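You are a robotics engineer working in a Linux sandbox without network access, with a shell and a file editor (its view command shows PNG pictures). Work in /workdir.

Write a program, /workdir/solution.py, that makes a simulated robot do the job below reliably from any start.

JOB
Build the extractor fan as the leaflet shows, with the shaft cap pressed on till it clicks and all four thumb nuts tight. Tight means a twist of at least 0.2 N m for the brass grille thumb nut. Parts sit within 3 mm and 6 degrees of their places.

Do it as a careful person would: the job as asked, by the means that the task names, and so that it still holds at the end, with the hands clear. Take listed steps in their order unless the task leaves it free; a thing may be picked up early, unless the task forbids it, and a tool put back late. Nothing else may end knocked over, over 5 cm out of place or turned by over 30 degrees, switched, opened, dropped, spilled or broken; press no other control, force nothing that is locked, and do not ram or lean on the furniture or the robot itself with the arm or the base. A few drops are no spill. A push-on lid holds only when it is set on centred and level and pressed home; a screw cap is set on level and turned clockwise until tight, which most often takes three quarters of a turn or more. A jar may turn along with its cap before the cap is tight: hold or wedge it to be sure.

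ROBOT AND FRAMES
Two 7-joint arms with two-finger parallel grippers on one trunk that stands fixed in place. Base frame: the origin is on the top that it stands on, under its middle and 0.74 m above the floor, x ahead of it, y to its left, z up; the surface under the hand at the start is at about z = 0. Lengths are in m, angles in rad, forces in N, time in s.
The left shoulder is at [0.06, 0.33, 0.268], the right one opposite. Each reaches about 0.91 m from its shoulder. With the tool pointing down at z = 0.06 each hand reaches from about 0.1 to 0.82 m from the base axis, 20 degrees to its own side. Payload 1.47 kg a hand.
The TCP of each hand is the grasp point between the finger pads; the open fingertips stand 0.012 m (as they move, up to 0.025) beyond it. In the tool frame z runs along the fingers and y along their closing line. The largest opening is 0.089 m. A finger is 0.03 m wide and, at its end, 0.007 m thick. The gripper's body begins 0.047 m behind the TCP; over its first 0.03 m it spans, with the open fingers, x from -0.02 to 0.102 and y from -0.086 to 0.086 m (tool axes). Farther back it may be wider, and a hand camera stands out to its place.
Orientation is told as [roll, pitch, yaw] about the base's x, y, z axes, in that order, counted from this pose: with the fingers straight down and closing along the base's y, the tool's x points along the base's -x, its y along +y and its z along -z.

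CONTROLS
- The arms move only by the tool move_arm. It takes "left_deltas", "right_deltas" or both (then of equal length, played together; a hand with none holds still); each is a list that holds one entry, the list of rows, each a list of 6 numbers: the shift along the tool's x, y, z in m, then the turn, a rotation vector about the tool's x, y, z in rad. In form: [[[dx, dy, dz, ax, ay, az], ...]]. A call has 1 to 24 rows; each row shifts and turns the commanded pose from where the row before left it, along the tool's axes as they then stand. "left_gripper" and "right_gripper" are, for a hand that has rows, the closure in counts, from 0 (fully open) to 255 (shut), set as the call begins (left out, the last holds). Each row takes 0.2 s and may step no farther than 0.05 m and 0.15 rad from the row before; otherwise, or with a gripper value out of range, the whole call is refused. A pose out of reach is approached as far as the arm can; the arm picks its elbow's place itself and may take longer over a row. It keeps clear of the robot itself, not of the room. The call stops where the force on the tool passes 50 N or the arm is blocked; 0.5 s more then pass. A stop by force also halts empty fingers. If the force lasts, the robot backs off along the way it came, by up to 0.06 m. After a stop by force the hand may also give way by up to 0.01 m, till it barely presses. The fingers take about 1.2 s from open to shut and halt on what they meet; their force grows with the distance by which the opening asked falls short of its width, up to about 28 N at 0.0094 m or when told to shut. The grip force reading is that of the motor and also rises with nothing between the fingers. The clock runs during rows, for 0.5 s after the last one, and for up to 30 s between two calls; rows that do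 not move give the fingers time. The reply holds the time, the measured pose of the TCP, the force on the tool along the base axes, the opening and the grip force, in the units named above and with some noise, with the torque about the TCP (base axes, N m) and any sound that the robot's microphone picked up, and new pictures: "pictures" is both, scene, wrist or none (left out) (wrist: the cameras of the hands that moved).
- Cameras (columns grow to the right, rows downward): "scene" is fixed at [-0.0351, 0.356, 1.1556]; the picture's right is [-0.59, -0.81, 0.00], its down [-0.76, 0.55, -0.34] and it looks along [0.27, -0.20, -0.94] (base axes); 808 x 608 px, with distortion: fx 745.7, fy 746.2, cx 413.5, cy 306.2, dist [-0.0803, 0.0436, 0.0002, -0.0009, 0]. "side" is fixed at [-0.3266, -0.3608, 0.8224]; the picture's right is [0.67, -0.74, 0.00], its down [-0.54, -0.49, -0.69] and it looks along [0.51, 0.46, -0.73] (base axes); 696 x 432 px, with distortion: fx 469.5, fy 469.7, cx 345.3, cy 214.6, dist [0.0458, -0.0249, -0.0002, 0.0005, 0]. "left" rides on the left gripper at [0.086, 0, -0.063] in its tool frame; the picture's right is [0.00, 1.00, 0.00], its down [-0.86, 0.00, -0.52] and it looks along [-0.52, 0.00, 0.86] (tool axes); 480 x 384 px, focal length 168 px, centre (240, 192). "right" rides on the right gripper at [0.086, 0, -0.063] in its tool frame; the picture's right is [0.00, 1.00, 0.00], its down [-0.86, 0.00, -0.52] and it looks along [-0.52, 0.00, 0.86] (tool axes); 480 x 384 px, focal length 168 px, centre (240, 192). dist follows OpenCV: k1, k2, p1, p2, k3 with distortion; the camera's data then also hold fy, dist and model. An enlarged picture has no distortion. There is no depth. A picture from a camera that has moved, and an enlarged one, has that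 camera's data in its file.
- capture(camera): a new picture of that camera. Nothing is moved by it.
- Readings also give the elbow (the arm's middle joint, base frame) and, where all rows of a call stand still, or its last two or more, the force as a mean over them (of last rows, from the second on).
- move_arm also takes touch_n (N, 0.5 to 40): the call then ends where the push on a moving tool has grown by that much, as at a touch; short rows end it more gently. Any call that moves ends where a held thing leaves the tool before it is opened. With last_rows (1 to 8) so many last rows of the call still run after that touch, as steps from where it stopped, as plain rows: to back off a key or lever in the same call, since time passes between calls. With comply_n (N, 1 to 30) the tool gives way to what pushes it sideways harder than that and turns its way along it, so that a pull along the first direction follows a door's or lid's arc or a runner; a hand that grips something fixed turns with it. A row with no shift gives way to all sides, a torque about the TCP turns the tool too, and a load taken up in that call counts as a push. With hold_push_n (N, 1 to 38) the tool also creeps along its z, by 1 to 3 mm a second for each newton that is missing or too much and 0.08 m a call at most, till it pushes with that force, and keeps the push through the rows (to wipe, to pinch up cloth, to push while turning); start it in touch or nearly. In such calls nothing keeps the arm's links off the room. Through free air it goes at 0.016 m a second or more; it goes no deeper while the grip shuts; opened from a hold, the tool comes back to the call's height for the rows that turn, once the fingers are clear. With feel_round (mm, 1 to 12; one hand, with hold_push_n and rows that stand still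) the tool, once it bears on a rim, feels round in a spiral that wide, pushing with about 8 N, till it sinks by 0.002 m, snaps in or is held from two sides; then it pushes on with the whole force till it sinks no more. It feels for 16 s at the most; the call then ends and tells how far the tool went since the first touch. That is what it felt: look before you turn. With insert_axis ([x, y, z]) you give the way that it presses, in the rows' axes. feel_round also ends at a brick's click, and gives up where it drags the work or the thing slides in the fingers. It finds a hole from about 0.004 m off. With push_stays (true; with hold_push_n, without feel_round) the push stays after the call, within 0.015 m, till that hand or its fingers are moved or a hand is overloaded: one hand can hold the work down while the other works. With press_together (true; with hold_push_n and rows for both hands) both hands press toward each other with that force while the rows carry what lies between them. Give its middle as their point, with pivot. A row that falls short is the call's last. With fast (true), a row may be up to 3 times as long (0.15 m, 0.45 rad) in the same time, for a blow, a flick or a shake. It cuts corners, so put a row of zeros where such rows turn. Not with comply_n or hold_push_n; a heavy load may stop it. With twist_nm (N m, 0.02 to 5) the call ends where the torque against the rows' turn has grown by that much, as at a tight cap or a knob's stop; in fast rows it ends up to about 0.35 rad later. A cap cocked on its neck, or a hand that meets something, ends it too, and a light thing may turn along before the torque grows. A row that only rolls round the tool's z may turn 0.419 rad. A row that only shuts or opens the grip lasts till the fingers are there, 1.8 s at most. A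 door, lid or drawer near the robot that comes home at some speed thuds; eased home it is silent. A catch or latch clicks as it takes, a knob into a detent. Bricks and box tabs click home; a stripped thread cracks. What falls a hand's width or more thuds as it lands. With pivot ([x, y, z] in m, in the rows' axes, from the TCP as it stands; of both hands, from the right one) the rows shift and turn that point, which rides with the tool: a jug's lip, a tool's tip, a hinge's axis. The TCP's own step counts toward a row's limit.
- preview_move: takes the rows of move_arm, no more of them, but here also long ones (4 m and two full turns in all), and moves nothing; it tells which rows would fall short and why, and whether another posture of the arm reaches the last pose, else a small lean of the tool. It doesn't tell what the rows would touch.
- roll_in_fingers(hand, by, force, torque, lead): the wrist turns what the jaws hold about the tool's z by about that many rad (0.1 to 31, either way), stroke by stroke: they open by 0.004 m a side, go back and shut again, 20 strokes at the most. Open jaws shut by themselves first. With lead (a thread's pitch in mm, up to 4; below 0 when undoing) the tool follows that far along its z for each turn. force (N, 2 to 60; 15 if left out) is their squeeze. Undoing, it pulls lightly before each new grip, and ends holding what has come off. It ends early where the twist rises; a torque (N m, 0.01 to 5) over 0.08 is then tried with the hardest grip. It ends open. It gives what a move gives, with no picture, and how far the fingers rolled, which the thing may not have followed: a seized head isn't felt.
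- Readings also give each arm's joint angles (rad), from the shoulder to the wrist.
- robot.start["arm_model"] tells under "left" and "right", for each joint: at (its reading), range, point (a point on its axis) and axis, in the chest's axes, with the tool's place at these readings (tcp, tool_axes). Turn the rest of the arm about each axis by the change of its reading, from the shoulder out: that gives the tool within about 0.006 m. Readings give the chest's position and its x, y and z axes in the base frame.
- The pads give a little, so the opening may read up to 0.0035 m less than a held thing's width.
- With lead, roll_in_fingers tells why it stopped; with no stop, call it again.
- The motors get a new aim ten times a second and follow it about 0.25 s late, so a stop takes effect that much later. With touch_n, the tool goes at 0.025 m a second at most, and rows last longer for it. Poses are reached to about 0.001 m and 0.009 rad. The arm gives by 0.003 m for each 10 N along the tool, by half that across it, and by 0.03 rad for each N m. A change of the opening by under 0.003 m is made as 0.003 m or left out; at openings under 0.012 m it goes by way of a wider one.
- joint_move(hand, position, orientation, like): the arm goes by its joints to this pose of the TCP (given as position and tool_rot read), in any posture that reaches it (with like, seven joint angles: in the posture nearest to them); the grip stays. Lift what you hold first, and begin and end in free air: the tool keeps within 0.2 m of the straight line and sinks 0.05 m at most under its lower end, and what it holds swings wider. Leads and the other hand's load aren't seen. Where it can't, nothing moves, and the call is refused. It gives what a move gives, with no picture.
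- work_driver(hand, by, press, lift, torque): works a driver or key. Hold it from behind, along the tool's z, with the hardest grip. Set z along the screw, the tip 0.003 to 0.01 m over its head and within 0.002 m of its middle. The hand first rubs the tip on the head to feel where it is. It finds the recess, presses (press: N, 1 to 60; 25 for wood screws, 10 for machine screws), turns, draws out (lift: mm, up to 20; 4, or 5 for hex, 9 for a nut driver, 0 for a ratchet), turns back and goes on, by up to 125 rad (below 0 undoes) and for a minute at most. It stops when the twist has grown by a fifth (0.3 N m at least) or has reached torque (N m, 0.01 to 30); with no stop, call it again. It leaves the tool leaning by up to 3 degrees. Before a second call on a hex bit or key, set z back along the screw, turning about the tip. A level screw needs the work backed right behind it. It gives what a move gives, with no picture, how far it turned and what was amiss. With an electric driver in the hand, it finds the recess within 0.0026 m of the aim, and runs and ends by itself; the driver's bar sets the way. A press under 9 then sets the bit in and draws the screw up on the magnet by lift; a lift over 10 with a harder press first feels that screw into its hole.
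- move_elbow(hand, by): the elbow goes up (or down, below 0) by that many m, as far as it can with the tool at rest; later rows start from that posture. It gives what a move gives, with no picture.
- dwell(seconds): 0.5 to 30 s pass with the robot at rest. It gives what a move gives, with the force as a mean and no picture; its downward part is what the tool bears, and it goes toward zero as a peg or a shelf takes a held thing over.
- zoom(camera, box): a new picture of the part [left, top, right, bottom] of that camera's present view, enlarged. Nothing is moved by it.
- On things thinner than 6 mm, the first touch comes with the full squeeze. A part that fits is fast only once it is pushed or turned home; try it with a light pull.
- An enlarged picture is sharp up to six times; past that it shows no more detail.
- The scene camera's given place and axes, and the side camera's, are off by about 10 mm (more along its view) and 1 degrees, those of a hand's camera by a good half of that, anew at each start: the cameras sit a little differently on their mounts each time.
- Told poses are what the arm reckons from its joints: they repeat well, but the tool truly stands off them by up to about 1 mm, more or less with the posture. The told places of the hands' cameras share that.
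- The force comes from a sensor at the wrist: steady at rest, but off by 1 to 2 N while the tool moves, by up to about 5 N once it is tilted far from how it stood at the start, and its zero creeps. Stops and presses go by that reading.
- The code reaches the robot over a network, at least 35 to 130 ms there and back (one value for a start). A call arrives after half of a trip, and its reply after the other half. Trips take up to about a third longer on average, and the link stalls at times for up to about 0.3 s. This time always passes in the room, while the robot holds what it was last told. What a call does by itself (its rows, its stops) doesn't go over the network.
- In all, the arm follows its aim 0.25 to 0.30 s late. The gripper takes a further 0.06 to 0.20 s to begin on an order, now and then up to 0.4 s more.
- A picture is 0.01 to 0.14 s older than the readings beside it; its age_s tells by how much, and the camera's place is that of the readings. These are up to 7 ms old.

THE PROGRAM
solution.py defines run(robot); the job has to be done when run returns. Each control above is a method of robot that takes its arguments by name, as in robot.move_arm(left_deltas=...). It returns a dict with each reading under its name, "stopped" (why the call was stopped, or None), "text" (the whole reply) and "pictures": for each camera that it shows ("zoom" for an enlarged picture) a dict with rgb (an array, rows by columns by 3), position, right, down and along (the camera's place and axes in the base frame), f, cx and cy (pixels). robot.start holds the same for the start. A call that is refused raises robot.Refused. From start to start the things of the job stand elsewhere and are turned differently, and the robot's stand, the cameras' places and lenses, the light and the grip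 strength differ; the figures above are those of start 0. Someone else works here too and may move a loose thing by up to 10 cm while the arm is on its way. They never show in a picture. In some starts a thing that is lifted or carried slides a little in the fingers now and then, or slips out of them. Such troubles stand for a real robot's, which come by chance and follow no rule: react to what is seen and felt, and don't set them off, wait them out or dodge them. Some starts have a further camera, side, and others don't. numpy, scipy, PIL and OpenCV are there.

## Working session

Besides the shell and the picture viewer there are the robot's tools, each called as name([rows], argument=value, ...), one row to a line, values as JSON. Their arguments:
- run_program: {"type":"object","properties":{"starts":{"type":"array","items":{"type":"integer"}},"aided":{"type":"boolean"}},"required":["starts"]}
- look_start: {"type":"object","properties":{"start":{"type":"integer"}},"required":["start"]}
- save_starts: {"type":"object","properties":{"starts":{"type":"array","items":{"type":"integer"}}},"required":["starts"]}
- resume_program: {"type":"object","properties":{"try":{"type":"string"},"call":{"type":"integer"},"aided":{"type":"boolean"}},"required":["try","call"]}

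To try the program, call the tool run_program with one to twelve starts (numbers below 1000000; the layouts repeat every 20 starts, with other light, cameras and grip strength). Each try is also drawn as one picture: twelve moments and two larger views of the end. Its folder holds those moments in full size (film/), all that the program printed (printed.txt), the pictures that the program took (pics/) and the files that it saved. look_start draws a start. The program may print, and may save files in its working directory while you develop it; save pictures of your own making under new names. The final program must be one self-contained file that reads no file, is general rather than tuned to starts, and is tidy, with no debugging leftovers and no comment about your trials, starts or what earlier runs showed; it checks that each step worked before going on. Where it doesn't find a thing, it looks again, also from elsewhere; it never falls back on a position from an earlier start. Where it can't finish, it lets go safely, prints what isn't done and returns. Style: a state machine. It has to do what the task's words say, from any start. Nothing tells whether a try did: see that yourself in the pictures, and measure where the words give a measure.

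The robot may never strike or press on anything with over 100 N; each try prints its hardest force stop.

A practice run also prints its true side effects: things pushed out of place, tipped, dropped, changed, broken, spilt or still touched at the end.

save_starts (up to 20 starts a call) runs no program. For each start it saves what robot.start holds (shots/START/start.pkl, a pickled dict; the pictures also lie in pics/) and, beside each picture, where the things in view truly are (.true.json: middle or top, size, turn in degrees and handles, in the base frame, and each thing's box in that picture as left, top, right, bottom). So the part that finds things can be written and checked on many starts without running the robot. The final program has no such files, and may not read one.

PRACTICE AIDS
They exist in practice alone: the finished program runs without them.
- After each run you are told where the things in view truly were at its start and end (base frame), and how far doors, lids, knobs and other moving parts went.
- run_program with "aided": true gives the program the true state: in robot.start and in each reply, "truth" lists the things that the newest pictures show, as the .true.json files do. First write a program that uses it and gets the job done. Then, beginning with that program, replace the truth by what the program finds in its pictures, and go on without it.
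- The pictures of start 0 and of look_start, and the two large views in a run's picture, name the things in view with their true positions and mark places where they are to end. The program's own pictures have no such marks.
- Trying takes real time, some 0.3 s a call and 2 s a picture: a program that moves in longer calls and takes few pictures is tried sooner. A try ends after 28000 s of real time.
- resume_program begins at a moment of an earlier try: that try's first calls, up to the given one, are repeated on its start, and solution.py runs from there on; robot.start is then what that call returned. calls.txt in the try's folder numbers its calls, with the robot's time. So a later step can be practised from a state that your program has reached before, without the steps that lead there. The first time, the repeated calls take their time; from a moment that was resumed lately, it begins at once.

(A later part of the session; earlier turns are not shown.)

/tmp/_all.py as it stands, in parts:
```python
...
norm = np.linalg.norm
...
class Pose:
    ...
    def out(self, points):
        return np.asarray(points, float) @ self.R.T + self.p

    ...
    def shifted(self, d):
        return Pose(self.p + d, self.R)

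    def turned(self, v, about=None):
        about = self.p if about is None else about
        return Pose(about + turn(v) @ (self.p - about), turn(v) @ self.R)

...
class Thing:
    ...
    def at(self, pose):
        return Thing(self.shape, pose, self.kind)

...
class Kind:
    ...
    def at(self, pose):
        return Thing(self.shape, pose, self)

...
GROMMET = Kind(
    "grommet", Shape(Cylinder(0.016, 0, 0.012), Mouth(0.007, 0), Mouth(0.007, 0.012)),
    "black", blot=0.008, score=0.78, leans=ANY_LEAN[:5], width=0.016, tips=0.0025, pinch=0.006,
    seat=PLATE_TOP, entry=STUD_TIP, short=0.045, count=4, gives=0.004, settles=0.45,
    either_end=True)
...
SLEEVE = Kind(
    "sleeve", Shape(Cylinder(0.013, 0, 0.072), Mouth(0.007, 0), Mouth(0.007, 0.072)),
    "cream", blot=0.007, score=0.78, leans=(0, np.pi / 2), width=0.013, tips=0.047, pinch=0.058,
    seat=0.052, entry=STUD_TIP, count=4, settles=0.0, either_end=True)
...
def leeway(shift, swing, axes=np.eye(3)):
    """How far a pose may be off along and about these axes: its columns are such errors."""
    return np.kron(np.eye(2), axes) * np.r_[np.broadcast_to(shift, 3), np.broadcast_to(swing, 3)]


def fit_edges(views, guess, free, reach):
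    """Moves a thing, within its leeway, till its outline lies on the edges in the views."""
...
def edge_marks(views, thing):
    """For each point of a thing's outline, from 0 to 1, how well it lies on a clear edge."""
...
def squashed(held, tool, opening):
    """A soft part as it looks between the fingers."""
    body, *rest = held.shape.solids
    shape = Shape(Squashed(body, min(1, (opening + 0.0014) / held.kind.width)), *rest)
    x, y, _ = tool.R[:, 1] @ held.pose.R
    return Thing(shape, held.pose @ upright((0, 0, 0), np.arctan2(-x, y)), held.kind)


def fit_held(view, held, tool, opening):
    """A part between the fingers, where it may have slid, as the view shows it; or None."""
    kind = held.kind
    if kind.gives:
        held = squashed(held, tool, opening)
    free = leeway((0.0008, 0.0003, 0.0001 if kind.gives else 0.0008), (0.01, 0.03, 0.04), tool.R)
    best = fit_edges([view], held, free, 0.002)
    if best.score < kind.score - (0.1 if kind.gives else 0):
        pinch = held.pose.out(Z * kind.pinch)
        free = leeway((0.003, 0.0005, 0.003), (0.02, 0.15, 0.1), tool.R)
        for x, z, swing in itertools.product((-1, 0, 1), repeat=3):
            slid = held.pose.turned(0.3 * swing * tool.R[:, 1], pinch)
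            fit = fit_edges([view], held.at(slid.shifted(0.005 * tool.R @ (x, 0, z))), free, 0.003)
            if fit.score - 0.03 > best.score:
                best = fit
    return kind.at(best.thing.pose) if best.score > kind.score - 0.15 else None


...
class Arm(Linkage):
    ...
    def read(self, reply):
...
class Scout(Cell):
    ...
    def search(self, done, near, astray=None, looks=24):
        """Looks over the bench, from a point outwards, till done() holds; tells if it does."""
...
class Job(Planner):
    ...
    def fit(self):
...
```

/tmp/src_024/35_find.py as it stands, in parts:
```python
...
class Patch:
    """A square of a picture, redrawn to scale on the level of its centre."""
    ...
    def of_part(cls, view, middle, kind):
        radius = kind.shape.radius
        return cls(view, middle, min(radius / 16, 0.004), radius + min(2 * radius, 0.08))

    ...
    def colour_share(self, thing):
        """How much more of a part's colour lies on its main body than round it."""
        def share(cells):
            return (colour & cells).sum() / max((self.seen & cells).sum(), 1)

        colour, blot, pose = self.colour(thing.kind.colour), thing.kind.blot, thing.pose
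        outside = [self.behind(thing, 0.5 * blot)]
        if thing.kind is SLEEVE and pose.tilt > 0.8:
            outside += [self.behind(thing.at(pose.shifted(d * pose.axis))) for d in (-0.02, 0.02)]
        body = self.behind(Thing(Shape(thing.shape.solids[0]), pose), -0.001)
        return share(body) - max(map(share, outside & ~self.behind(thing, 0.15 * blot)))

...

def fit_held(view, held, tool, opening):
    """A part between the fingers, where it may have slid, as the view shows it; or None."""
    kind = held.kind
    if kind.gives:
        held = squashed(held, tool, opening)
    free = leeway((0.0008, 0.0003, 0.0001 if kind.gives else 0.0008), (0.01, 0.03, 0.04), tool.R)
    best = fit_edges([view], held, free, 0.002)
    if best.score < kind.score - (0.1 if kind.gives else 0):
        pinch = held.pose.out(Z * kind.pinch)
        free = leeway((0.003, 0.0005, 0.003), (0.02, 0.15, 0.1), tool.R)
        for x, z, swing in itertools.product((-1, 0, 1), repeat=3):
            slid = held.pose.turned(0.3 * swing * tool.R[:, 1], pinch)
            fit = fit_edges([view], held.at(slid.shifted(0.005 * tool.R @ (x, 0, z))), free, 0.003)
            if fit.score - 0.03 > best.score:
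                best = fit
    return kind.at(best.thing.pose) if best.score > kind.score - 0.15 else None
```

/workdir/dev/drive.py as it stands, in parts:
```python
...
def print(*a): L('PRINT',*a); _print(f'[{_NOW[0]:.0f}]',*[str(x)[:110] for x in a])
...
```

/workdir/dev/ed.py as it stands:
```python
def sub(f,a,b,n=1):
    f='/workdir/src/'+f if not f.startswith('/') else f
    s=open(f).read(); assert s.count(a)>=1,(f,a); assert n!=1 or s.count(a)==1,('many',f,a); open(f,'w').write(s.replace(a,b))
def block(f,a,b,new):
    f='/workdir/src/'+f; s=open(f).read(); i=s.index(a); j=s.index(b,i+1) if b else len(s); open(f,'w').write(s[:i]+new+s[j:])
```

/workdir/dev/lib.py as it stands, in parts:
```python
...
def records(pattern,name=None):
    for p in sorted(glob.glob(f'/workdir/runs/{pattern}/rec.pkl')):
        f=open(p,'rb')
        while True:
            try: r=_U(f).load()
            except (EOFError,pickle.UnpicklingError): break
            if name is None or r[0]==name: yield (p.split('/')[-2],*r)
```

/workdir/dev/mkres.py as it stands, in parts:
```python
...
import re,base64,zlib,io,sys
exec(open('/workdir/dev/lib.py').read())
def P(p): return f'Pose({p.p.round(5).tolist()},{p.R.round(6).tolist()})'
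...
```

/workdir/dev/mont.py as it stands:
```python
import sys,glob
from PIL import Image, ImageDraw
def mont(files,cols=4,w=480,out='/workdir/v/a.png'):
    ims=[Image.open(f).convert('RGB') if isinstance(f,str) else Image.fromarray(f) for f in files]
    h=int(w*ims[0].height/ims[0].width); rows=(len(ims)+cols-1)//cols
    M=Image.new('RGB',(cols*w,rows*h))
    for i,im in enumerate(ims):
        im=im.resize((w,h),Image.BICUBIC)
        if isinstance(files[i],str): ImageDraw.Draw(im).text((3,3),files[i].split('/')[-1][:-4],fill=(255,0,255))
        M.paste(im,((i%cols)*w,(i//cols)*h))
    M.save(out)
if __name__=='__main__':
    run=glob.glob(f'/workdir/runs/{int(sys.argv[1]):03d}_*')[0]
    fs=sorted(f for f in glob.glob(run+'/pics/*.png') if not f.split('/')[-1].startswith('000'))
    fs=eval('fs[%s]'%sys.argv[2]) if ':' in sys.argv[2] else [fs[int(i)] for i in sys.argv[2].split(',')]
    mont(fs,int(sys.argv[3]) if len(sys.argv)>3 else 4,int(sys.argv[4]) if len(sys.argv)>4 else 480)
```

```bash
cd /workdir && cat dev/st.sh dev/lg.sh; grep -n "^ *[0-9]* \(==\|PRINT\|!!\)\|see_on_fan\|  pick\|recognise grommet" runs/027_start2006/log.txt | sed -n 1,140p | cut -c1-170
```

```text
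#!/bin/bash
# st.sh RUN [FROM TO]: states in short
awk -v a=${2:-0} -v b=${3:-99999} '$1+0>=a && $1+0<=b { if ($2=="==") { if ($3=="next_part") printf "\n"; else {k=($4!=last)?$4":":""; last=$4; printf "%s%s@%s ", k, substr($3,1,4), $1} } else if ($2=="PRINT") {printf "[%s] ", substr($0,index($0,"PRINT")+6,50)} }' /workdir/runs/$1/log.txt | cut -c1-${4:-420}; echo
#!/bin/bash
# lg.sh RUN FROM TO : log lines between two real times, compacted
awk -v a=$2 -v b=$3 '$1+0>=a && $1+0<=b' /workdir/runs/$1/log.txt | sed 's/head pan, tilt: \[[^]]*\]//; s/, / /g; s/  */ /g; s/stopped in row \([0-9]*\) ([a-z]* hand): the/STOP\1/; s/ q *$//; s/\b0\.\([0-9]\)/.\1/g' | cut -c1-${4:-190}
1:    0 == set_up None t=0 call=0
20:   89   recognise grommet [ 0.333  -0.0983  0.0045] grommet[ 0.3295 -0.0931  0.0091] t0.01 y-0.00 s0.95 no truth
21:   91   recognise grommet [0.315  0.2957 0.0045] grommet[0.3127 0.2893 0.006 ] t0.02 y-0.00 s0.94 no truth
22:   93   recognise grommet [0.045  0.2317 0.0045] grommet[ 0.0465  0.2306 -0.002 ] t0.01 y-0.00 s0.94 no truth
30:  147   recognise grommet [ 0.1435 -0.0397  0.0045] grommet[ 0.1457 -0.0362  0.0066] t0.01 y-0.00 s0.95 no truth
54:  391 == next_part None t=147.9 call=124
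55:  391 == find flap t=147.9 call=124
58:  395   pick left flap[0.4051 0.2697 0.009 ] t0.00 y-0.03 pitch 0.0 pinch [ 0.   0.  16.9] True
59:  395 == approach flap t=157.3 call=126
61:  399   pick left flap[0.4049 0.2689 0.009 ] t0.00 y0.00 pitch 0.0 pinch [ 0.   0.  16.9] True
62:  399 == grip flap t=157.3 call=130
72:  413 == fit flap t=168.3 call=137
98:  434 == check flap t=181.8 call=151
99:  435   fit see_on_fan flap[0.2805 0.1086 0.0182] t0.01 y-0.03 s0.74 moved [ 0.7 -0.8 -0.8] no truth
102:  435   see_on_fan left (flap[0.2796 0.1095 0.019 ] t0.00 y-0.00) -> flap[0.2805 0.1086 0.0182] t0.01 y-0.03
103:  435 == next_part flap t=181.8 call=153
104:  435 == find grommet t=181.8 call=153
108:  440   pick left grommet[0.3118 0.2867 0.009 ] t0.00 y-0.00 pitch 0.0 pinch [ 0.   0.  21.5] True
109:  440 == approach grommet t=186.5 call=156
111:  444   pick left grommet[0.312  0.2863 0.009 ] t0.00 y-0.00 pitch 0.0 pinch [ 0.   0.  21.5] True
112:  444 == grip grommet t=186.5 call=160
122:  456 == fit grommet t=197.5 call=167
157:  510 == check grommet t=220.1 call=188
158:  511   fit see_on_fan grommet[0.3379 0.1673 0.0433] t0.00 y-1.58 s0.93 moved [ 0.3  0.  -1.3] no truth
161:  512   see_on_fan left (grommet[0.3376 0.1673 0.0447] t0.00 y-1.58) -> grommet[0.3379 0.1673 0.0433] t0.00 y-1.58
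162:  512 == next_part grommet t=220.1 call=190
163:  512 == find grommet t=220.1 call=190
166:  515   pick left grommet[ 0.1465 -0.0346  0.009 ] t0.00 y-0.00 pitch 0.0 pinch [ 0.   0.  21.5] True
167:  515 == approach grommet t=223.7 call=192
169:  526   pick left grommet[ 0.1456 -0.0335  0.009 ] t0.00 y-0.00 pitch 0.0 pinch [ 0.   0.  21.5] True
170:  526 == grip grommet t=223.7 call=200
180:  539 == fit grommet t=237.2 call=207
214:  585 == check grommet t=259.6 call=227
215:  586   fit see_on_fan grommet[0.2209 0.0525 0.0435] t0.01 y-1.57 s0.94 moved [-0.9  0.5 -1.4] no truth
218:  586   see_on_fan left (grommet[0.2218 0.0521 0.045 ] t0.00 y-1.57) -> grommet[0.2209 0.0525 0.0435] t0.01 y-1.57
219:  586 == next_part grommet t=259.6 call=229
220:  586 == find grommet t=259.6 call=229
222:  588   pick left grommet[ 0.3295 -0.0931  0.009 ] t0.00 y-0.00 pitch 0.0 pinch [ 0.   0.  21.5] True
223:  588 == approach grommet t=262.2 call=230
225:  597   pick left grommet[ 0.3296 -0.0925  0.009 ] t0.00 y0.00 pitch 0.0 pinch [ 0.   0.  21.5] True
226:  597 == grip grommet t=262.2 call=235
236:  610 == fit grommet t=275.7 call=242
328: 1000 == check grommet t=361.3 call=313
329: 1000   fit see_on_fan grommet[0.2221 0.168  0.0457] t0.00 y-1.66 s0.24 moved [-0.2 -0.2  1.2] no truth
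330: 1000   see_on_fan left (grommet[0.2223 0.1682 0.0445] t0.00 y-1.66) -> None
334: 1007   fit see_on_fan grommet[0.2229 0.1688 0.0441] t0.01 y-1.66 s0.48 moved [ 0.6  0.7 -0.4] no truth
335: 1007   see_on_fan right (grommet[0.2223 0.1682 0.0445] t0.00 y-1.66) -> None
337: 1009   fit see_on_fan grommet[0.2223 0.1689 0.0449] t0.01 y-1.66 s0.44 moved [0.  0.7 0.4] no truth
338: 1009   see_on_fan right (grommet[0.2223 0.1682 0.0445] t0.00 y-1.66) -> None
339: 1009 !!  Setback('the grommet is not in its place')
340: 1009 PRINT CHECK: the grommet is not in its place
341: 1009 == recover grommet t=371.5 call=320
344: 1011 == find grommet t=374.1 call=322
357: 1096   pick right grommet[0.0477 0.2293 0.    ] t0.00 y-0.00 pitch 0.9 pinch [-11.   0.  24.] False
358: 1096 == approach grommet t=435.5 call=347
360: 1098   pick right grommet[0.0478 0.229  0.    ] t0.00 y-0.00 pitch 0.9 pinch [-11.   0.  24.] False
361: 1098 == grip grommet t=435.5 call=349
371: 1108 == set_down grommet t=445.9 call=356
380: 1126 == find grommet t=456.9 call=363
383: 1137   recognise grommet [0.2098 0.1479 0.074 ] grommet[0.22   0.1578 0.0458] t0.01 y0.00 s0.92 no truth
385: 1174   pick right grommet[ 0.1642 -0.0198  0.0098] t0.01 y-0.53 pitch 0.0 pinch [-0.  -0.  21.5] True
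386: 1174 == approach grommet t=486.5 call=376
388: 1182   pick right grommet[ 0.1633 -0.0201  0.009 ] t0.00 y-0.53 pitch 0.0 pinch [ 0.   0.  21.5] True
389: 1182 == grip grommet t=486.5 call=384
399: 1193 == fit grommet t=500.0 call=391
443: 1272 == check grommet t=530.6 call=419
444: 1272   fit see_on_fan grommet[0.2218 0.1684 0.0454] t0.03 y-0.53 s0.78 moved [-0.  -0.2  0.2] no truth
447: 1273   see_on_fan right (grommet[0.2219 0.1687 0.0453] t0.00 y-0.53) -> grommet[0.2218 0.1684 0.0454] t0.03 y-0.53
448: 1273 == next_part grommet t=530.6 call=421
449: 1273 == find grommet t=530.6 call=421
452: 1304   pick right grommet[0.2203 0.1583 0.045 ] t0.00 y0.00 pitch 0.15 pinch [-6.  0. 24.] True
453: 1304 == approach grommet t=551.5 call=423
454: 1318   recognise grommet [0.2225 0.1617 0.045 ] None 
456: 1318 == find grommet t=551.5 call=430
474: 1459   recognise grommet [0.19   0.0822 0.045 ] grommet[0.1907 0.0754 0.0597] t1.46 y-0.61 s0.79 no truth
475: 1459   recognise grommet [0.1884 0.0787 0.074 ] grommet[0.1889 0.0732 0.0751] t1.46 y1.14 s0.79 no truth
479: 1562   recognise grommet [0.2144 0.1575 0.045 ] grommet[0.2199 0.1572 0.0451] t0.01 y-0.00 s0.79 no truth
481: 1609   pick left grommet[0.2197 0.1571 0.045 ] t0.00 y-0.00 pitch 0.15 pinch [-6.  0. 24.] True
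482: 1609 == approach grommet t=746.1 call=506
483: 1619   recognise grommet [0.2219 0.1607 0.045 ] None 
485: 1619 == find grommet t=746.1 call=514
493: 1746   recognise grommet [0.1884 0.0786 0.074 ] grommet[0.1886 0.0727 0.0777] t1.46 y1.13 s0.79 no truth
506: 1948   recognise grommet [0.3981 0.0871 0.138 ] grommet[0.4017 0.0923 0.126 ] t1.16 y0.16 s0.83 no truth
522: 2165   recognise grommet [ 0.4672 -0.2746  0.0045] grommet[ 0.4664 -0.2802  0.0259] t1.58 y-0.02 s0.86 no truth
527: 2181   pick right grommet[ 0.4667 -0.2682  0.0259] t1.57 y-0.02 pitch 0.3 pinch [-11.  -0.  24.] True
528: 2181 == approach grommet t=1108.2 call=689
529: 2182   recognise grommet [ 0.4667 -0.2825  0.0179] None 
531: 2186   recognise grommet [ 0.4667 -0.2824  0.0179] None 
533: 2186 == find grommet t=1108.2 call=693
536: 2195   recognise grommet [ 0.4701 -0.2728  0.0045] grommet[ 0.4736 -0.2788  0.0256] t1.58 y3.13 s0.79 no truth
538: 2199   recognise grommet [ 0.4419 -0.2746  0.0045] grommet[ 0.4383 -0.2679  0.0231] t1.60 y-0.01 s0.82 no truth
541: 2205   pick right grommet[ 0.4382 -0.2799  0.0228] t1.55 y-0.01 pitch 0.3 pinch [-11.   0.  24.] True
542: 2205 == approach grommet t=1125.5 call=704
543: 2206   recognise grommet [ 0.4385 -0.2819  0.0148] None 
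545: 2210   recognise grommet [ 0.4385 -0.2818  0.0148] None 
547: 2210 == find grommet t=1125.5 call=708
551: 2219   recognise grommet [ 0.4665 -0.275   0.0045] grommet[ 0.467  -0.2802  0.0237] t1.59 y-0.02 s0.83 no truth
554: 2249 == drag grommet t=1153.5 call=720
555: 2250   recognise grommet [ 0.4648 -0.2716  0.0155] None 
557: 2250 == find grommet t=1153.5 call=721
560: 2258   recognise grommet [ 0.4561 -0.2757  0.0045] grommet[ 0.4677 -0.2773  0.0268] t1.72 y-0.02 s0.83 no truth
564: 2282   pick right grommet[ 0.468  -0.2654  0.025 ] t1.42 y-0.02 pitch 0.75 pinch [-11.   -0.   21.5] False
565: 2282 == approach grommet t=1175.0 call=733
566: 2284   recognise grommet [ 0.4688 -0.2517  0.0171] None 
568: 2284 == find grommet t=1175.0 call=735
572: 2294   recognise grommet [ 0.4326 -0.2744  0.0045] grommet[ 0.4482 -0.2678  0.0194] t1.59 y-0.01 s0.82 no truth
575: 2315 == drag grommet t=1196.7 call=746
576: 2316   recognise grommet [ 0.4508 -0.2715  0.0112] None 
578: 2316 == find grommet t=1196.7 call=747
584: 2355   recognise grommet [ 0.4533 -0.2753  0.0045] grommet[ 0.4646 -0.2794  0.0113] t1.61 y0.00 s0.84 no truth
586: 2409 == drag grommet t=1254.3 call=773
587: 2410   recognise grommet [ 0.4629 -0.2695  0.0083] None 
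589: 2410 == find grommet t=1254.3 call=774
592: 2421   recognise grommet [ 0.4656 -0.2741  0.0045] grommet[ 0.4681 -0.28    0.0223] t1.59 y-0.01 s0.83 no truth
594: 2442 == drag grommet t=1274.1 call=784
595: 2443   recognise grommet [ 0.4647 -0.2737  0.0141] grommet[ 0.477  -0.2811  0.0395] t1.58 y-0.01 s0.86 no truth
597: 2443 == find grommet t=1274.1 call=785
603: 2459   pick right grommet[ 0.4771 -0.2691  0.0393] t1.56 y-0.01 pitch 0.3 pinch [-11.   -0.   21.5] True
604: 2459 == approach grommet t=1288.2 call=790
605: 2460   recognise grommet [ 0.4796 -0.2839  0.0313] None 
607: 2462   recognise grommet [ 0.4795 -0.2838  0.0313] None 
609: 2462 == find grommet t=1288.2 call=793
614: 2475   recognise grommet [ 0.4637 -0.2749  0.0045] grommet[ 0.4635 -0.2799  0.0164] t1.54 y-0.02 s0.85 no truth
617: 2499 == drag grommet t=1316.9 call=805
618: 2500   recognise grommet [ 0.4659 -0.2765  0.0084] grommet[ 0.453  -0.289  -0.0195] t1.85 y0.12 s0.84 no truth
620: 2500 == find grommet t=1316.9 call=806
621: 2535 !!  Setback('there is no way to take the grommet')
622: 2535 PRINT FIND: there is no way to take the grommet
623: 2535 == recover grommet t=1316.9 call=806
626: 2562 == find grommet t=1349.6 call=808
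635: 2665   recognise grommet [0.268 0.006 0.074] grommet[ 0.276  -0.0054  0.0722] t0.86 y0.00 s0.79 no truth
636: 2666   recognise grommet [ 0.3208 -0.0466  0.138 ] grommet[ 0.3348 -0.069   0.1495] t0.87 y-0.01 s0.80 no truth
638: 2688   recognise grommet [ 0.4224 -0.2795  0.0045] grommet[ 0.421  -0.2642  0.0092] t0.95 y-0.01 s0.80 no truth
641: 2722   recognise grommet [ 0.4196 -0.2744  0.0045] grommet[ 0.4298 -0.2811  0.03  ] t1.50 y-0.01 s0.82 no truth
642: 2724   recognise grommet [ 0.4596 -0.2744  0.0045] grommet[ 0.4447 -0.2691  0.0289] t1.64 y-0.01 s0.84 no truth
650: 2824   recognise grommet [ 0.4753 -0.2735  0.0045] grommet[ 0.4707 -0.2686  0.0245] t1.68 y-0.00 s0.89 no truth
653: 2841 == drag grommet t=1525.6 call=913
654: 2842   recognise grommet [ 0.4679 -0.277   0.0153] None 
656: 2842 == find grommet t=1525.6 call=914
660: 2861   recognise grommet [ 0.4626 -0.2747  0.0045] grommet[ 0.4711 -0.2723 -0.0139] t1.39 y-0.01 s0.87 no truth
```

```bash
cd /workdir && python3 - <<'E'
import re,glob
rows=[]
for f in sorted(glob.glob('runs/02[1-7]_start*/log.txt')):
    kind=None
    for l in open(f):
        m=re.search(r'== \w+ (\w+)',l)
        if m: kind=m.group(1)
        m=re.search(r'in hand True \[([^\]]*)\] \[([^\]]*)\]',l)
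        if m:
            d=[float(x) for x in m.group(1).split()]; a=[float(x) for x in m.group(2).split()]
            if sum(x*x for x in d)**.5>2.5: print(f[5:-8],kind,d,a)
E
```

```text
021_start62 sleeve [-1.9, -0.3, 4.0] [0.0, 3.8, -0.0]
021_start65 impeller [-2.8, 0.1, -0.0] [0.1, -7.0, -0.4]
021_start65 impeller [6.9, -0.2, -0.6] [-0.6, 18.5, -5.6]
021_start65 impeller [2.5, -0.3, -1.5] [-0.8, 3.9, -5.1]
021_start65 impeller [6.1, -0.3, -1.0] [1.5, 14.4, -5.3]
021_start65 impeller [9.5, 0.1, -1.8] [-1.3, 22.9, 2.2]
021_start65 sleeve [-4.8, 0.0, -1.7] [-0.0, -5.1, -0.1]
021_start65 sleeve [-4.1, -0.5, -1.7] [0.5, -6.1, 1.3]
021_start65 sleeve [-4.4, 0.0, -0.1] [0.1, -4.6, 0.1]
021_start76 flap [-0.3, 0.5, 2.8] [-0.1, -0.1, 0.1]
021_start76 flap [-0.5, -0.0, 3.6] [0.2, 0.2, -0.3]
021_start77 impeller [7.1, -0.2, -1.5] [0.1, 17.7, 0.4]
021_start77 impeller [6.5, 0.4, -1.7] [-0.8, 15.4, 3.4]
021_start77 sleeve [-2.6, 1.7, 1.8] [-0.0, 0.1, -0.6]
022_start85 grille [-0.8, 0.1, 4.0] [-0.2, -0.1, 0.1]
022_start86 motor [-0.6, 0.2, 2.6] [0.0, -1.3, 0.4]
024_start1003 grille [0.1, -0.3, 5.6] [0.1, 0.0, -0.1]
024_start1003 nut [4.1, -0.7, -8.3] [0.4, 21.2, -1.6]
024_start1004 motor [0.3, 0.1, 5.0] [-0.1, -0.2, 2.4]
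024_start1007 flap [0.1, -0.1, 7.2] [0.2, -1.1, 0.8]
024_start1007 grille [0.1, 0.3, 6.7] [-0.0, -0.2, -0.1]
024_start1007 grille [2.3, 0.3, 1.8] [0.1, -20.2, -0.4]
024_start1013 impeller [-3.0, 0.6, -0.8] [-1.1, -6.0, -6.4]
024_start1013 sleeve [-3.3, -0.2, 4.3] [0.5, 5.2, -0.9]
024_start1013 sleeve [-2.6, 0.8, -0.4] [-0.4, -3.0, -0.3]
024_start1013 sleeve [-5.3, 1.2, 5.6] [-0.9, 0.8, 0.3]
024_start1013 sleeve [2.3, -0.6, -4.5] [0.5, -2.3, 0.3]
024_start1013 nut [2.3, -0.5, 1.2] [0.3, 15.3, -1.9]
024_start1013 nut [4.4, -0.3, -1.9] [-0.1, 27.6, 0.7]
024_start1013 nut [7.2, 1.6, -7.1] [0.9, 38.2, -5.5]
024_start1013 nut [-1.0, -0.9, -3.3] [0.5, 24.0, -2.2]
024_start1013 nut [-4.5, -0.8, -1.8] [-1.1, -19.1, -4.5]
024_start1013 nut [10.5, -0.5, -3.1] [-0.4, 26.4, 1.7]
024_start1013 nut [-2.6, -0.5, -7.6] [0.5, 17.8, -2.8]
024_start1013 nut [-3.0, 0.8, -0.0] [0.9, -20.4, 3.4]
024_start1013 nut [5.6, 1.6, -2.4] [4.8, -14.8, 15.4]
024_start1013 nut [-4.0, 1.0, -3.5] [0.4, -0.3, 2.4]
024_start1013 nut [4.4, 0.3, -9.7] [-0.6, 16.1, 2.4]
024_start1013 nut [4.8, -0.1, -2.5] [-0.3, 29.7, 1.5]
024_start1019 sleeve [-2.5, 0.6, 4.8] [-0.1, 3.3, 0.5]
026_start1013 nut [1.3, 0.2, 2.3] [-0.1, -1.6, 0.3]
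027_start2000 grille [-0.4, 0.3, 6.0] [0.5, -0.0, 0.1]
027_start2001 flap [0.1, 0.4, 2.6] [-0.5, -0.3, 0.1]
027_start2006 grommet [8.5, 1.4, -7.1] [0.8, 13.4, 1.0]
027_start2006 grommet [-7.0, -1.1, 5.7] [-0.7, -13.7, 4.3]
027_start2008 flap [0.6, -0.0, 6.2] [0.2, 0.3, 0.2]
027_start2012 flap [1.3, -0.1, -7.8] [0.3, 0.4, 0.3]
027_start2012 flap [-1.5, -0.2, 8.1] [-0.2, -0.2, -0.5]
027_start2016 cap [-0.7, -0.1, -3.0] [0.0, -14.0, 0.0]
```

```bash
cd /workdir && cat > /tmp/t9.py <<'E'
exec(open('dev/lib.py').read())
import glob,os
for run in ['021_start62','021_start65','021_start76','021_start77','022_start85','022_start86','024_start1003','024_start1004','024_start1007','024_start1013','024_start1019','027_start2000','027_start2001','027_start2006','027_start2008','027_start2012','027_start2016']:
    try: rs=list(records(run,'fit_held'))
    except Exception as e: print(run,e); continue
    for r in rs:
        v,held,tool,op=r[2]
        if r[3] and norm(r[3].middle-held.middle)>0.0025:
            k=held.kind
            h=squashed(held,tool,op) if k.gives else held
            f0=fit_edges([v],h,leeway((0.0008, 0.0003, 0.0001 if k.gives else 0.0008), (0.01, 0.03, 0.04), tool.R),0.002)
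            s1=edge_marks([v],squashed(r[3],tool,op) if k.gives else r[3]).mean()
            d=norm(r[3].pose.out(Z*k.pinch)-held.pose.out(Z*k.pinch))
            print(run[4:],k.name,'d %.1f  %.2f -> %.2f  need %.2f'%(d*1000,f0.score,s1,f0.score+.03+8*d),'REJ' if s1<f0.score+.03+8*d else '')
E
OMP_NUM_THREADS=1 python3 /tmp/t9.py
```

```text
start62 sleeve d 7.4  0.76 -> 0.79  need 0.85 REJ
start65 impeller d 0.5  0.46 -> 0.71  need 0.50 
start65 impeller d 1.1  0.46 -> 0.74  need 0.50 
start65 impeller d 1.4  0.47 -> 0.58  need 0.51 
start76 flap d 2.8  0.82 -> 0.82  need 0.87 REJ
start76 flap d 3.7  0.83 -> 0.83  need 0.89 REJ
start77 impeller d 0.9  0.42 -> 0.76  need 0.45 
start77 impeller d 1.3  0.43 -> 0.78  need 0.47 
start77 sleeve d 3.3  0.65 -> 0.83  need 0.71 
start77 sleeve d 4.7  0.68 -> 0.77  need 0.74 
start85 grille d 4.1  0.70 -> 0.91  need 0.76 
start86 motor d 2.6  0.82 -> 0.81  need 0.87 REJ
start1003 grille d 5.6  0.55 -> 0.87  need 0.63 
start1003 nut d 7.7  0.08 -> 0.73  need 0.18 
start1004 motor d 5.0  0.53 -> 0.78  need 0.60 
start1007 flap d 7.2  0.62 -> 0.85  need 0.71 
start1007 grille d 6.7  0.59 -> 0.91  need 0.68 
start1007 grille d 7.2  0.50 -> 0.54  need 0.59 REJ
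start1013 sleeve d 9.6  0.72 -> 0.77  need 0.83 REJ
start1013 sleeve d 8.3  0.76 -> 0.81  need 0.86 REJ
start1013 sleeve d 6.5  0.75 -> 0.86  need 0.83 
start1013 nut d 5.5  0.38 -> 0.70  need 0.45 
start1013 nut d 5.4  0.41 -> 0.80  need 0.48 
start1013 nut d 2.3  0.40 -> 0.62  need 0.45 
start1013 nut d 6.9  0.42 -> 0.61  need 0.51 
start1013 nut d 7.7  0.46 -> 0.93  need 0.56 
start1013 nut d 8.5  0.19 -> 0.64  need 0.29 
start1013 nut d 5.4  0.43 -> 0.75  need 0.50 
start1013 nut d 9.3  0.28 -> 0.73  need 0.39 
start1019 sleeve d 7.9  0.72 -> 0.79  need 0.81 REJ
start2000 grille d 6.0  0.60 -> 0.84  need 0.68 
start2001 flap d 2.6  0.82 -> 0.83  need 0.88 REJ
start2006 grommet d 10.1  0.70 -> 0.73  need 0.81 REJ
start2006 grommet d 8.0  0.68 -> 0.85  need 0.77 
start2008 flap d 6.3  0.64 -> 0.80  need 0.72 
start2012 flap d 7.9  0.67 -> 0.78  need 0.76 
start2012 flap d 8.2  0.59 -> 0.78  need 0.69 
start2016 cap d 3.0  0.83 -> 0.83  need 0.89 REJ
```

```bash
cd /workdir && dev/lg.sh 027_start2006 610 1010 170 | grep -v "fit fit_from" | head -100
```

```text
 610 #241 275.7 mo l [.3287 -.0915 .2089] [-.007 -.004 -1.314] F [.2 .1 -.7] T .0 w .0115
 610 fit_held v grommet[ .3285 -.0916 .1811] t0.01 y-.00 P[ .3287 -.0915 .2089] .0115 -> grommet[ .3288 -.0919 .181 ] t0.01 y-1.32
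 610 in hand True [-.4 .2 0. ] [ .6 .7 75.6] no truth
 610 == fit grommet t=275.7 call=242
 613 #243 277.7 jo l [.2221 .1194 .2094] [.002 -.012 -1.571] F [.4 .1 -.2] T .0 w .0115 q [.9 -.7 .0 2.7 .0 1.2 2.5]
 614 fit_held v grommet[.2224 .1188 .1815] t0.00 y-1.58 P[.2221 .1194 .2094] .0115 -> grommet[.2221 .1188 .1815] t0.00 y-1.57
 614 in hand True [-0. -.2 0. ] [-.1 -.3 -.9] no truth
 617 #246 279.2 mo l [.2218 .1686 .2078] [-.003 -.01 -1.571] F [.5 -.2 -.3] T .0 w .0115
 618 fit_held v grommet[.2217 .168 .1799] t0.00 y-1.57 P[.2218 .1686 .2078] .0115 -> grommet[.2231 .1766 .1869] t0.23 y-1.59
 618 in hand True [ 8.5 1.4 -7.1] [ .8 13.4 1. ] no truth
 622 #248 282.1 mo l [.2209 .1652 .1817] [.014 -.241 -1.573] F [.2 .1 .0] T -.01 w .0115
 622 touch left P[.2207 .1652 .1806] -> .0000
 626 #249 283.4 mo l [.221 .164 .1787] [.014 -.241 -1.573] F [.3 -1.5 -.8] T -.02 w .0115 q STOP2 force on the tool changed by as much as was asked; the commanded pose no
 626 touch left P[.2207 .1652 .1766] -> .0024
 631 #250 284.5 mo l [.2215 .1643 .1786] [.016 -.244 -1.574] F [.3 -1.6 -1.0] T .0 w .0115 q STOP2 force on the tool changed by as much as was asked; the commanded pose n
 631 touch left P[.2207 .1652 .1736] -> .0051
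 636 #251 285.6 mo l [.2214 .1644 .1772] [.012 -.243 -1.572] F [.2 -.6 -.2] T -.02 w .0115 q STOP3 force on the tool changed by as much as was asked; the commanded pose n
 636 touch left P[.2215 .1643 .1596] -> .0176
 640 #252 286.8 mo l [.2211 .1646 .1776] [.014 -.246 -1.573] F [1.5 -2.3 .1] T -.03 w .0115
 644 #253 288.1 mo l [.221 .1646 .177] [.016 -.248 -1.573] F [1.2 -2.8 2.2] T -.03 w .0115
 649 #254 289.3 mo l [.2211 .1644 .1756] [.016 -.248 -1.573] F [.8 -3.0 2.6] T -.03 w .0115
 654 #255 290.6 mo l [.2216 .1641 .1739] [.016 -.248 -1.574] F [.0 -3.2 3.1] T -.01 w .0115
 658 #256 291.9 mo l [.2214 .1642 .1736] [.017 -.25 -1.574] F [.9 -4.0 3.8] T -.02 w .0115
 663 #257 293.1 mo l [.2211 .1641 .1723] [.017 -.25 -1.574] F [.2 -3.7 4.2] T -.02 w .0111
 668 #258 294.3 mo l [.2208 .164 .1714] [.017 -.25 -1.574] F [.7 -4.5 4.4] T -.03 w .0111
 673 #259 295.6 mo l [.2212 .1642 .1701] [.017 -.251 -1.574] F [-.7 -6.5 6.1] T -.02 w .0111
 678 #260 296.8 mo l [.2209 .164 .1689] [.017 -.25 -1.574] F [.5 -4.1 4.9] T -.02 w .0111
 683 #261 298.0 mo l [.2206 .1639 .1689] [.014 -.246 -1.574] F [1.6 -3.1 -.2] T -.01 w .0111
 683 push left .1692 10 -> .1689
 688 #262 299.1 mo l [.2218 .1634 .1679] [.014 -.246 -1.574] F [.1 -4.3 -.9] T .0 w .0111 q STOP2 force on the tool changed by as much as was asked; the commanded pose no
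 688 touch left P[.2206 .1639 .1596] -> .0084
 693 #263 300.4 mo l [.2214 .1635 .1681] [.014 -.246 -1.574] F [.9 -3.0 -.6] T -.01 w .0111
 697 #264 301.6 mo l [.2217 .1636 .168] [.014 -.248 -1.574] F [-1.3 -4.5 2.6] T -.02 w .0111
 702 #265 302.8 mo l [.2213 .1634 .167] [.017 -.249 -1.574] F [.9 -4.3 3.0] T -.02 w .0111
 707 #266 304.1 mo l [.221 .1632 .1641] [.016 -.246 -1.575] F [.5 -3.0 1.9] T -.02 w .0111
 712 #267 305.3 mo l [.2213 .1637 .1629] [.014 -.248 -1.575] F [-.2 -4.7 2.8] T -.03 w .0111
 718 #268 306.5 mo l [.2212 .1633 .1611] [.014 -.246 -1.575] F [.6 -2.9 1.9] T -.03 w .0111
 723 #269 307.8 mo l [.2211 .1632 .1591] [.014 -.246 -1.575] F [.3 -2.7 1.8] T -.02 w .0111
 728 #270 309.0 mo l [.221 .1635 .159] [.014 -.246 -1.575] F [1.9 -3.4 -.7] T -.02 w .0111
 728 push left .1599 10 -> .1591
 732 #271 309.8 mo l [.2209 .1635 .1591] [.014 -.246 -1.575] F [1.5 -3.4 -.4] T -.02 w .0111
 732 touch left P[.221 .1635 .1596] -> .0000
 733 fit_held v grommet[.2226 .1664 .1369] t0.01 y-1.59 P[.2209 .1635 .1591] .0111 -> grommet[.2215 .1582 .1331] t0.24 y-1.66
 733 in hand True [-7. -1.1 5.7] [ -.7 -13.7 4.3] no truth
 742 #273 311.7 mo l [.2207 .1633 .1578] [.012 -.244 -1.574] F [.1 -2.5 -1.7] T -.01 w .0111 q STOP2 force on the tool changed by as much as was asked; the commanded pose
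 742 touch left P[.2209 .1635 .1145] -> .0433
 748 #274 312.9 mo l [.2205 .1639 .1579] [.014 -.246 -1.574] F [1.1 -4.6 -2.3] T -.03 w .0111
 754 #275 314.1 mo l [.2205 .1635 .1574] [.012 -.244 -1.572] F [-.5 -2.3 1.5] T -.01 w .0111
 760 #276 315.4 mo l [.2206 .1638 .1567] [.014 -.248 -1.572] F [-1.5 -4.1 3.4] T -.01 w .0111
 767 #277 316.6 mo l [.2204 .164 .1558] [.014 -.246 -1.572] F [.2 -3.2 2.8] T -.02 w .0111
 772 #278 317.8 mo l [.2205 .1643 .1556] [.014 -.248 -1.572] F [-1.6 -4.3 4.2] T -.02 w .0111
 778 #279 319.0 mo l [.2202 .1638 .1542] [.015 -.246 -1.572] F [.6 -3.5 3.4] T -.03 w .0111
 784 #280 320.2 mo l [.2201 .1641 .1535] [.016 -.246 -1.574] F [1.0 -2.8 3.0] T -.02 w .0111
 792 #281 321.5 mo l [.2201 .1644 .1522] [.014 -.246 -1.572] F [.6 -3.2 3.2] T -.01 w .0111
 798 #282 322.7 mo l [.2201 .1648 .1514] [.014 -.246 -1.572] F [.7 -3.2 2.6] T -.02 w .0111
 805 #283 323.9 mo l [.2201 .1641 .1492] [.014 -.245 -1.572] F [-.1 -2.6 2.0] T -.01 w .0111
 812 #284 325.1 mo l [.2196 .1646 .1492] [.012 -.245 -1.574] F [2.1 -3.7 -1.7] T -.03 w .0111
 812 push left .1498 10 -> .1492
 820 #285 326.4 mo l [.2199 .1635 .1429] [.012 -.245 -1.574] F [2.5 -3.4 -3.6] T -.04 w .0111 q STOP3 force on the tool changed by as much as was asked; the commanded pos
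 820 touch left P[.2196 .1646 .1145] -> .0284
 826 #286 327.6 mo l [.2198 .1641 .1431] [.012 -.246 -1.574] F [2.5 -6.0 -3.8] T -.04 w .0111
 833 #287 328.9 mo l [.2197 .1639 .1431] [.012 -.244 -1.572] F [.5 -2.7 .5] T -.02 w .0111
 840 #288 330.1 mo l [.2198 .1642 .143] [.014 -.247 -1.575] F [-.8 -5.6 2.4] T -.02 w .0111
 846 #289 331.3 mo l [.2197 .1643 .1423] [.014 -.246 -1.575] F [.7 -3.3 3.0] T -.03 w .0111
 852 #290 332.5 mo l [.2196 .1644 .1413] [.016 -.246 -1.575] F [.8 -3.2 2.6] T -.02 w .0111
 858 #291 333.7 mo l [.2195 .1646 .1405] [.016 -.246 -1.575] F [1.1 -3.0 2.7] T -.03 w .0111
 865 #292 335.0 mo l [.2196 .1645 .1399] [.016 -.246 -1.575] F [1.1 -3.2 2.7] T -.02 w .0111
 873 #293 336.2 mo l [.2197 .1642 .1393] [.016 -.246 -1.575] F [1.1 -3.2 2.9] T -.02 w .0111
 880 #294 337.4 mo l [.2193 .1651 .138] [.016 -.246 -1.575] F [.9 -3.0 2.8] T -.02 w .0111
 886 #295 338.6 mo l [.2195 .165 .1374] [.016 -.246 -1.575] F [.9 -3.2 2.9] T -.02 w .0111
 893 #296 339.8 mo l [.2194 .165 .1366] [.016 -.246 -1.575] F [.6 -3.3 2.7] T -.01 w .0111
 899 #297 341.1 mo l [.2197 .1649 .1359] [.016 -.246 -1.575] F [1.0 -3.2 2.8] T -.04 w .0111
 906 #298 342.3 mo l [.2196 .1649 .1353] [.016 -.246 -1.575] F [1.1 -3.3 2.8] T -.03 w .0111
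 913 #299 343.5 mo l [.2193 .165 .1344] [.016 -.246 -1.575] F [.8 -3.1 2.8] T -.03 w .0111
 919 #300 344.7 mo l [.219 .1651 .1345] [.014 -.246 -1.575] F [4.2 -5.5 -4.5] T -.05 w .0111
 919 push left .1349 10 -> .1344
 926 #301 345.7 mo l [.2195 .1649 .132] [.014 -.246 -1.575] F [3.4 -5.4 -5.0] T -.05 w .0111 q STOP2 force on the tool changed by as much as was asked; the commanded pose
 926 touch left P[.219 .1651 .1145] -> .0175
 932 #302 346.9 mo l [.2195 .1649 .1321] [.014 -.246 -1.575] F [3.2 -5.1 -4.6] T -.05 w .0111
 938 #303 348.2 mo l [.2196 .165 .1322] [.014 -.247 -1.575] F [.2 -6.3 -.3] T -.03 w .0111
 945 #304 349.4 mo l [.2194 .165 .1321] [.014 -.246 -1.575] F [1.1 -3.2 1.6] T -.04 w .0111
 951 #305 350.6 mo l [.2193 .165 .1316] [.016 -.246 -1.572] F [.8 -3.1 2.6] T -.03 w .0111
 958 #306 351.9 mo l [.2195 .1648 .131] [.016 -.246 -1.574] F [.9 -3.0 2.2] T -.03 w .0111
 964 #307 353.1 mo l [.2194 .1649 .1309] [.016 -.248 -1.574] F [2.3 -4.9 2.5] T -.05 w .0111
 971 #308 354.3 mo l [.2191 .1647 .1302] [.018 -.248 -1.574] F [1.3 -4.6 4.1] T -.03 w .0111
 976 #309 355.6 mo l [.219 .1648 .1297] [.018 -.248 -1.574] F [1.4 -4.6 4.3] T -.03 w .0111
 982 #310 356.8 mo l [.2192 .1653 .1292] [.017 -.248 -1.573] F [1.4 -4.7 4.5] T -.03 w .0111
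 989 #311 358.0 mo l [.2193 .1654 .1296] [.012 -.246 -1.574] F [2.9 -6.2 -5.3] T -.04 w .0111
 989 push left .1240 10 -> .1292
 998 #312 360.1 mo l [.2194 .1645 .1295] [.012 -.244 -1.573] F [.3 .1 -.1] T -.02 w .0275
 1000 #313 361.3 mo l [.2191 .1658 .2188] [.012 -.241 -1.573] F [.2 .0 .0] T -.01 w .0275
 1000 == check grommet t=361.3 call=313
 1000 fit see_on_fan grommet[.2221 .168 .0457] t0.00 y-1.66 s0.24 moved [-.2 -.2 1.2] no truth
 1000 see_on_fan left (grommet[.2223 .1682 .0445] t0.00 y-1.66) -> None
 1003 #315 364.3 jo l [.4583 .1846 .4775] [.068 -.058 -1.225] F [.0 .0 .0] T .0 w .0275 q [.3 -.1 .0 1.5 .0 1.7 2.3]
 1005 #316 367.0 jo r [.4296 -.3092 .2596] [-.005 .01 -.452] F [.1 .0 -.1] T .0 w .0888 q [.1 -.3 -.0 2.3 -.0 1.2 -2.6]
 1007 #317 369.3 jo r [.222 .1687 .1808] [-.002 -.002 .002] F [.1 -.2 .0] T -.01 w .0888 q [1.3 .2 -.0 1.9 .0 1.0 -1.9]
 1007 fit see_on_fan grommet[.2229 .1688 .0441] t0.01 y-1.66 s0.48 moved [ .6 .7 -.4] no truth
 1007 see_on_fan right (grommet[.2223 .1682 .0445] t0.00 y-1.66) -> None
 1009 #319 371.5 jo r [.2228 .1683 .1812] [.002 .0 1.047] F [.6 .5 .2] T .0 w .0888 q [1.2 .2 .0 1.9 -.0 1.0 -2.9]
```

```bash
cd /workdir && python3 - <<'E'
import re,glob,collections
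import numpy as np
S=collections.defaultdict(list)
for f in sorted(glob.glob('runs/02[1-7]_start*/log.txt')):
    cur=[]
    for l in open(f):
        m=re.search(r'fit see_on_fan (\w+).* s([\d.]+) moved',l)
        if m: cur.append(float(m.group(2))); k=m.group(1)
        elif ' see_on_fan ' in l:
            if cur and not l.strip().endswith('None'): S[k].append(max(cur))
            cur=[]
for k,v in S.items(): print(k,len(v),np.sort(v)[:14],np.median(v))
E
```

```text
flap 47 [0.67 0.68 0.69 0.69 0.7  0.71 0.72 0.72 0.72 0.73 0.73 0.73 0.74 0.74] 0.77
grommet 186 [0.78 0.85 0.86 0.87 0.87 0.87 0.87 0.88 0.88 0.88 0.88 0.89 0.89 0.89] 0.94
motor 45 [0.64 0.65 0.66 0.67 0.68 0.68 0.68 0.68 0.69 0.69 0.69 0.7  0.7  0.7 ] 0.72
impeller 99 [0.72 0.8  0.8  0.81 0.82 0.82 0.82 0.83 0.83 0.83 0.84 0.84 0.84 0.84] 0.87
cap 81 [0.85 0.86 0.87 0.88 0.88 0.88 0.89 0.89 0.9  0.9  0.9  0.9  0.9  0.9 ] 0.93
sleeve 186 [0.66 0.74 0.74 0.77 0.77 0.78 0.81 0.83 0.83 0.83 0.84 0.84 0.84 0.84] 0.91
grille 44 [0.85 0.85 0.85 0.85 0.86 0.86 0.87 0.87 0.87 0.87 0.87 0.87 0.87 0.88] 0.89
nut 363 [0.85 0.85 0.85 0.86 0.86 0.86 0.86 0.86 0.86 0.87 0.87 0.87 0.87 0.87] 0.9
```

```bash
cd /workdir && cp -r src /tmp/src_027b && python3 - <<'E'
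exec(open('dev/ed.py').read())
block('35_find.py','def fit_held(',None,'') if False else None
s=open('src/35_find.py').read()
i=s.index('def fit_held(')
s=s[:i]+'''def fit_held(view, held, tool, opening):
    """A part between the fingers, where it may have slid, as the view shows it; or None."""
    def merit(fit):
        return fit.score - 8 * norm(fit.thing.pose.out(Z * kind.pinch) - pinch)

    kind = held.kind
    pinch = held.pose.out(Z * kind.pinch)
    if kind.gives:
        held = squashed(held, tool, opening)
    free = leeway((0.0008, 0.0003, 0.0001 if kind.gives else 0.0008), (0.01, 0.03, 0.04), tool.R)
    best = fit_edges([view], held, free, 0.002)
    if best.score < kind.score - (0.1 if kind.gives else 0):
        free = leeway((0.003, 0.0005, 0.003), (0.02, 0.15, 0.1), tool.R)
        poses = (held.pose.turned(0.3 * swing * tool.R[:, 1], pinch).shifted(tool.R @ (x, 0, z))
                 for x, z in itertools.product((-0.005, 0, 0.005), repeat=2) for swing in (-1, 0, 1))
        slid = max((fit_edges([view], held.at(pose), free, 0.003) for pose in poses), key=merit)
        if merit(slid) > best.score + 0.03:
            best = slid
    return kind.at(best.thing.pose) if best.score > kind.score - 0.15 else None
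'''
open('src/35_find.py','w').write(s)
sub('35_find.py','if thing.kind is SLEEVE and pose.tilt > 0.8:','if thing.kind.either_end and pose.tilt > 1.2:')
E
awk 'length>100' src/*.py
cat > /tmp/t10.py <<'E'
exec(open('dev/lib.py').read())
import glob,os
for d in sorted(glob.glob('runs/02[1-7]_start*')):
    run=os.path.basename(d)
    if not any('recognise grommet' in l and (' t1.' in l or ' t0.9' in l) for l in open(d+'/log.txt')): continue
    out=[]
    for r in records(run,'recognise'):
        v,k,seed=r[2]
        if k is GROMMET and r[3] and r[3].thing.pose.tilt>0.8:
            t=r[3].thing
            out.append('%s t%.1f %.2f'%(np.round(t.pose.p,2),t.pose.tilt,Patch.of_part(v,t.middle,k).colour_share(t)))
    print(run,len(out),*out[:14],sep=' | ')
E
OMP_NUM_THREADS=1 python3 /tmp/t10.py | cut -c1-600
```

```text
                 for x, z in itertools.product((-0.005, 0, 0.005), repeat=2) for swing in (-1, 0, 1))
021_start68 | 6 | [0.16 0.15 0.07] t1.6 0.64 | [0.16 0.13 0.08] t1.6 0.65 | [0.13 0.13 0.11] t1.6 0.40 | [0.11 0.08 0.13] t0.8 0.46 | [0.11 0.08 0.13] t0.8 0.46 | [0.19 0.06 0.05] t1.1 0.37
021_start72 | 4 | [0.34 0.25 0.08] t1.3 0.60 | [0.36 0.25 0.06] t1.4 0.64 | [0.35 0.25 0.07] t1.4 0.62 | [0.36 0.25 0.06] t1.4 0.64
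021_start76 | 1 | [ 0.3  -0.03  0.02] t1.6 0.95
022_start80 | 2 | [0.17 0.09 0.01] t1.6 0.47 | [0.42 0.45 0.01] t1.6 0.75
022_start81 | 1 | [0.26 0.01 0.02] t1.6 0.67
022_start82 | 1 | [ 0.36 -0.08  0.02] t1.6 1.00
022_start84 | 1 | [ 0.14 -0.14  0.01] t1.6 0.84
022_start85 | 1 | [ 0.35 -0.06  0.02] t1.6 0.65
022_start88 | 10 | [0.14 0.25 0.01] t1.6 0.84 | [0.6  0.34 0.03] t1.5 0.66 | [0.13 0.24 0.01] t1.6 0.82 | [0.13 0.24 0.01] t1.6 0.80 | [0.13 0.24 0.01] t1.6 0.82 | [0.14 0.24 0.01] t1.6 0.79 | [0.13 0.23 0.01] t1.6 0.81 | [0.13 0.23 0.01] t1.6 0.82 | [0.14 0.23 0.01] t1.6 0.79 | [0.13 0.21 0.01] t1.6 0.95
022_start89 | 1 | [0.44 0.17 0.02] t1.6 0.92
022_start91 | 1 | [ 0.21 -0.12  0.02] t1.6 0.76
022_start92 | 1 | [0.37 0.32 0.02] t1.6 0.88
022_start97 | 1 | [0.43 0.14 0.02] t1.6 0.56Traceback (most recent call last):
  File "/tmp/t10.py", line 5, in <module>
    if not any('recognise grommet' in l and (' t1.' in l or ' t0.9' in l) for l in open(d+'/log.txt')): continue
                                                                                   ~~~~^^^^^^^^^^^^^^
FileNotFoundError: [Errno 2] No such file or directory: 'runs/023_start84/log.txt'
```

```bash
cd /workdir && sed -i "s/    if not any('recognise/    if not os.path.exists(d+'\/log.txt') or run<'024' or not any('recognise/" /tmp/t10.py && sed -i 's/out\[:14\]/out[:34]/' /tmp/t10.py && OMP_NUM_THREADS=1 python3 /tmp/t10.py | cut -c1-1100
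```

```text
024_start1003 | 1 | [ 0.27 -0.11  0.01] t1.0 0.31
024_start1007 | 1 | [0.3  0.03 0.02] t1.6 0.65
024_start1008 | 11 | [0.14 0.25 0.01] t1.6 0.64 | [0.12 0.25 0.01] t1.6 0.71 | [0.12 0.24 0.01] t1.6 0.89 | [0.14 0.24 0.01] t1.6 0.93 | [0.13 0.22 0.01] t1.5 0.85 | [0.14 0.23 0.01] t1.6 0.91 | [0.14 0.21 0.02] t1.6 0.88 | [0.13 0.22 0.01] t1.6 0.82 | [0.14 0.2  0.02] t1.7 0.74 | [0.14 0.2  0.02] t1.5 0.81 | [0.13 0.21 0.01] t1.6 0.82
024_start1010 | 1 | [0.41 0.12 0.  ] t1.5 0.75
027_start2006 | 34 | [0.19 0.08 0.06] t1.5 0.48 | [0.19 0.07 0.08] t1.5 0.51 | [0.19 0.07 0.08] t1.5 0.50 | [0.4  0.09 0.13] t1.2 0.58 | [ 0.47 -0.28  0.03] t1.6 0.50 | [ 0.47 -0.28  0.03] t1.6 0.04 | [ 0.44 -0.27  0.02] t1.6 0.78 | [ 0.47 -0.28  0.02] t1.6 0.63 | [ 0.47 -0.28  0.03] t1.7 0.67 | [ 0.45 -0.27  0.02] t1.6 0.72 | [ 0.46 -0.28  0.01] t1.6 0.74 | [ 0.47 -0.28  0.02] t1.6 0.69 | [ 0.48 -0.28  0.04] t1.6 0.72 | [ 0.46 -0.28  0.02] t1.5 0.66 | [ 0.45 -0.29 -0.02] t1.8 0.69 | [ 0.28 -0.01  0.07] t0.9 0.73 | [ 0.33 -0.07  0.15] t0.9 0.64 | [ 0.42 -0.26  0.01] t1.0 0.59 | [ 0.43 -0.28  0.03] t1.5 0.70 | [ 0.44 -0.27  0.03] t1.6 0.73 | [ 0.47 -0.27  0.02] t1.7 0.53 | [ 0.47 -0.27 -0.01] t1.4 0.70 | [0.26 0.02 0.05] t0.9 0.51 | [ 0.35 -0.05  0.15] t0.9 0.55 | [0.37 0.14 0.03] t1.1 0.83 | [0.37 0.15 0.03] t1.1 0.78 | [0.4  0.09 0.08] t1.1 0.46 | [ 0.35 -0.05  0.15] t0.9 0.55 | [0.37 0.15 0.02] t1.1 0.84 | [ 0.43 -0.28  0.03] t1.7 0.58 | [0.38 0.05 0.07] t1.2 0.48 | [0.38 0.04 0.09] t1.2 0.46 | [0.39 0.03 0.12] t1.2 0.50 | [0.39 0.03 0.11] t1.2 0.48
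027_start2008 | 1 | [ 0.27 -0.2   0.02] t1.6 0.75
027_start2013 | 2 | [ 0.33 -0.38  0.04] t1.6 0.66 | [ 0.38 -0.38  0.04] t1.6 0.61
```

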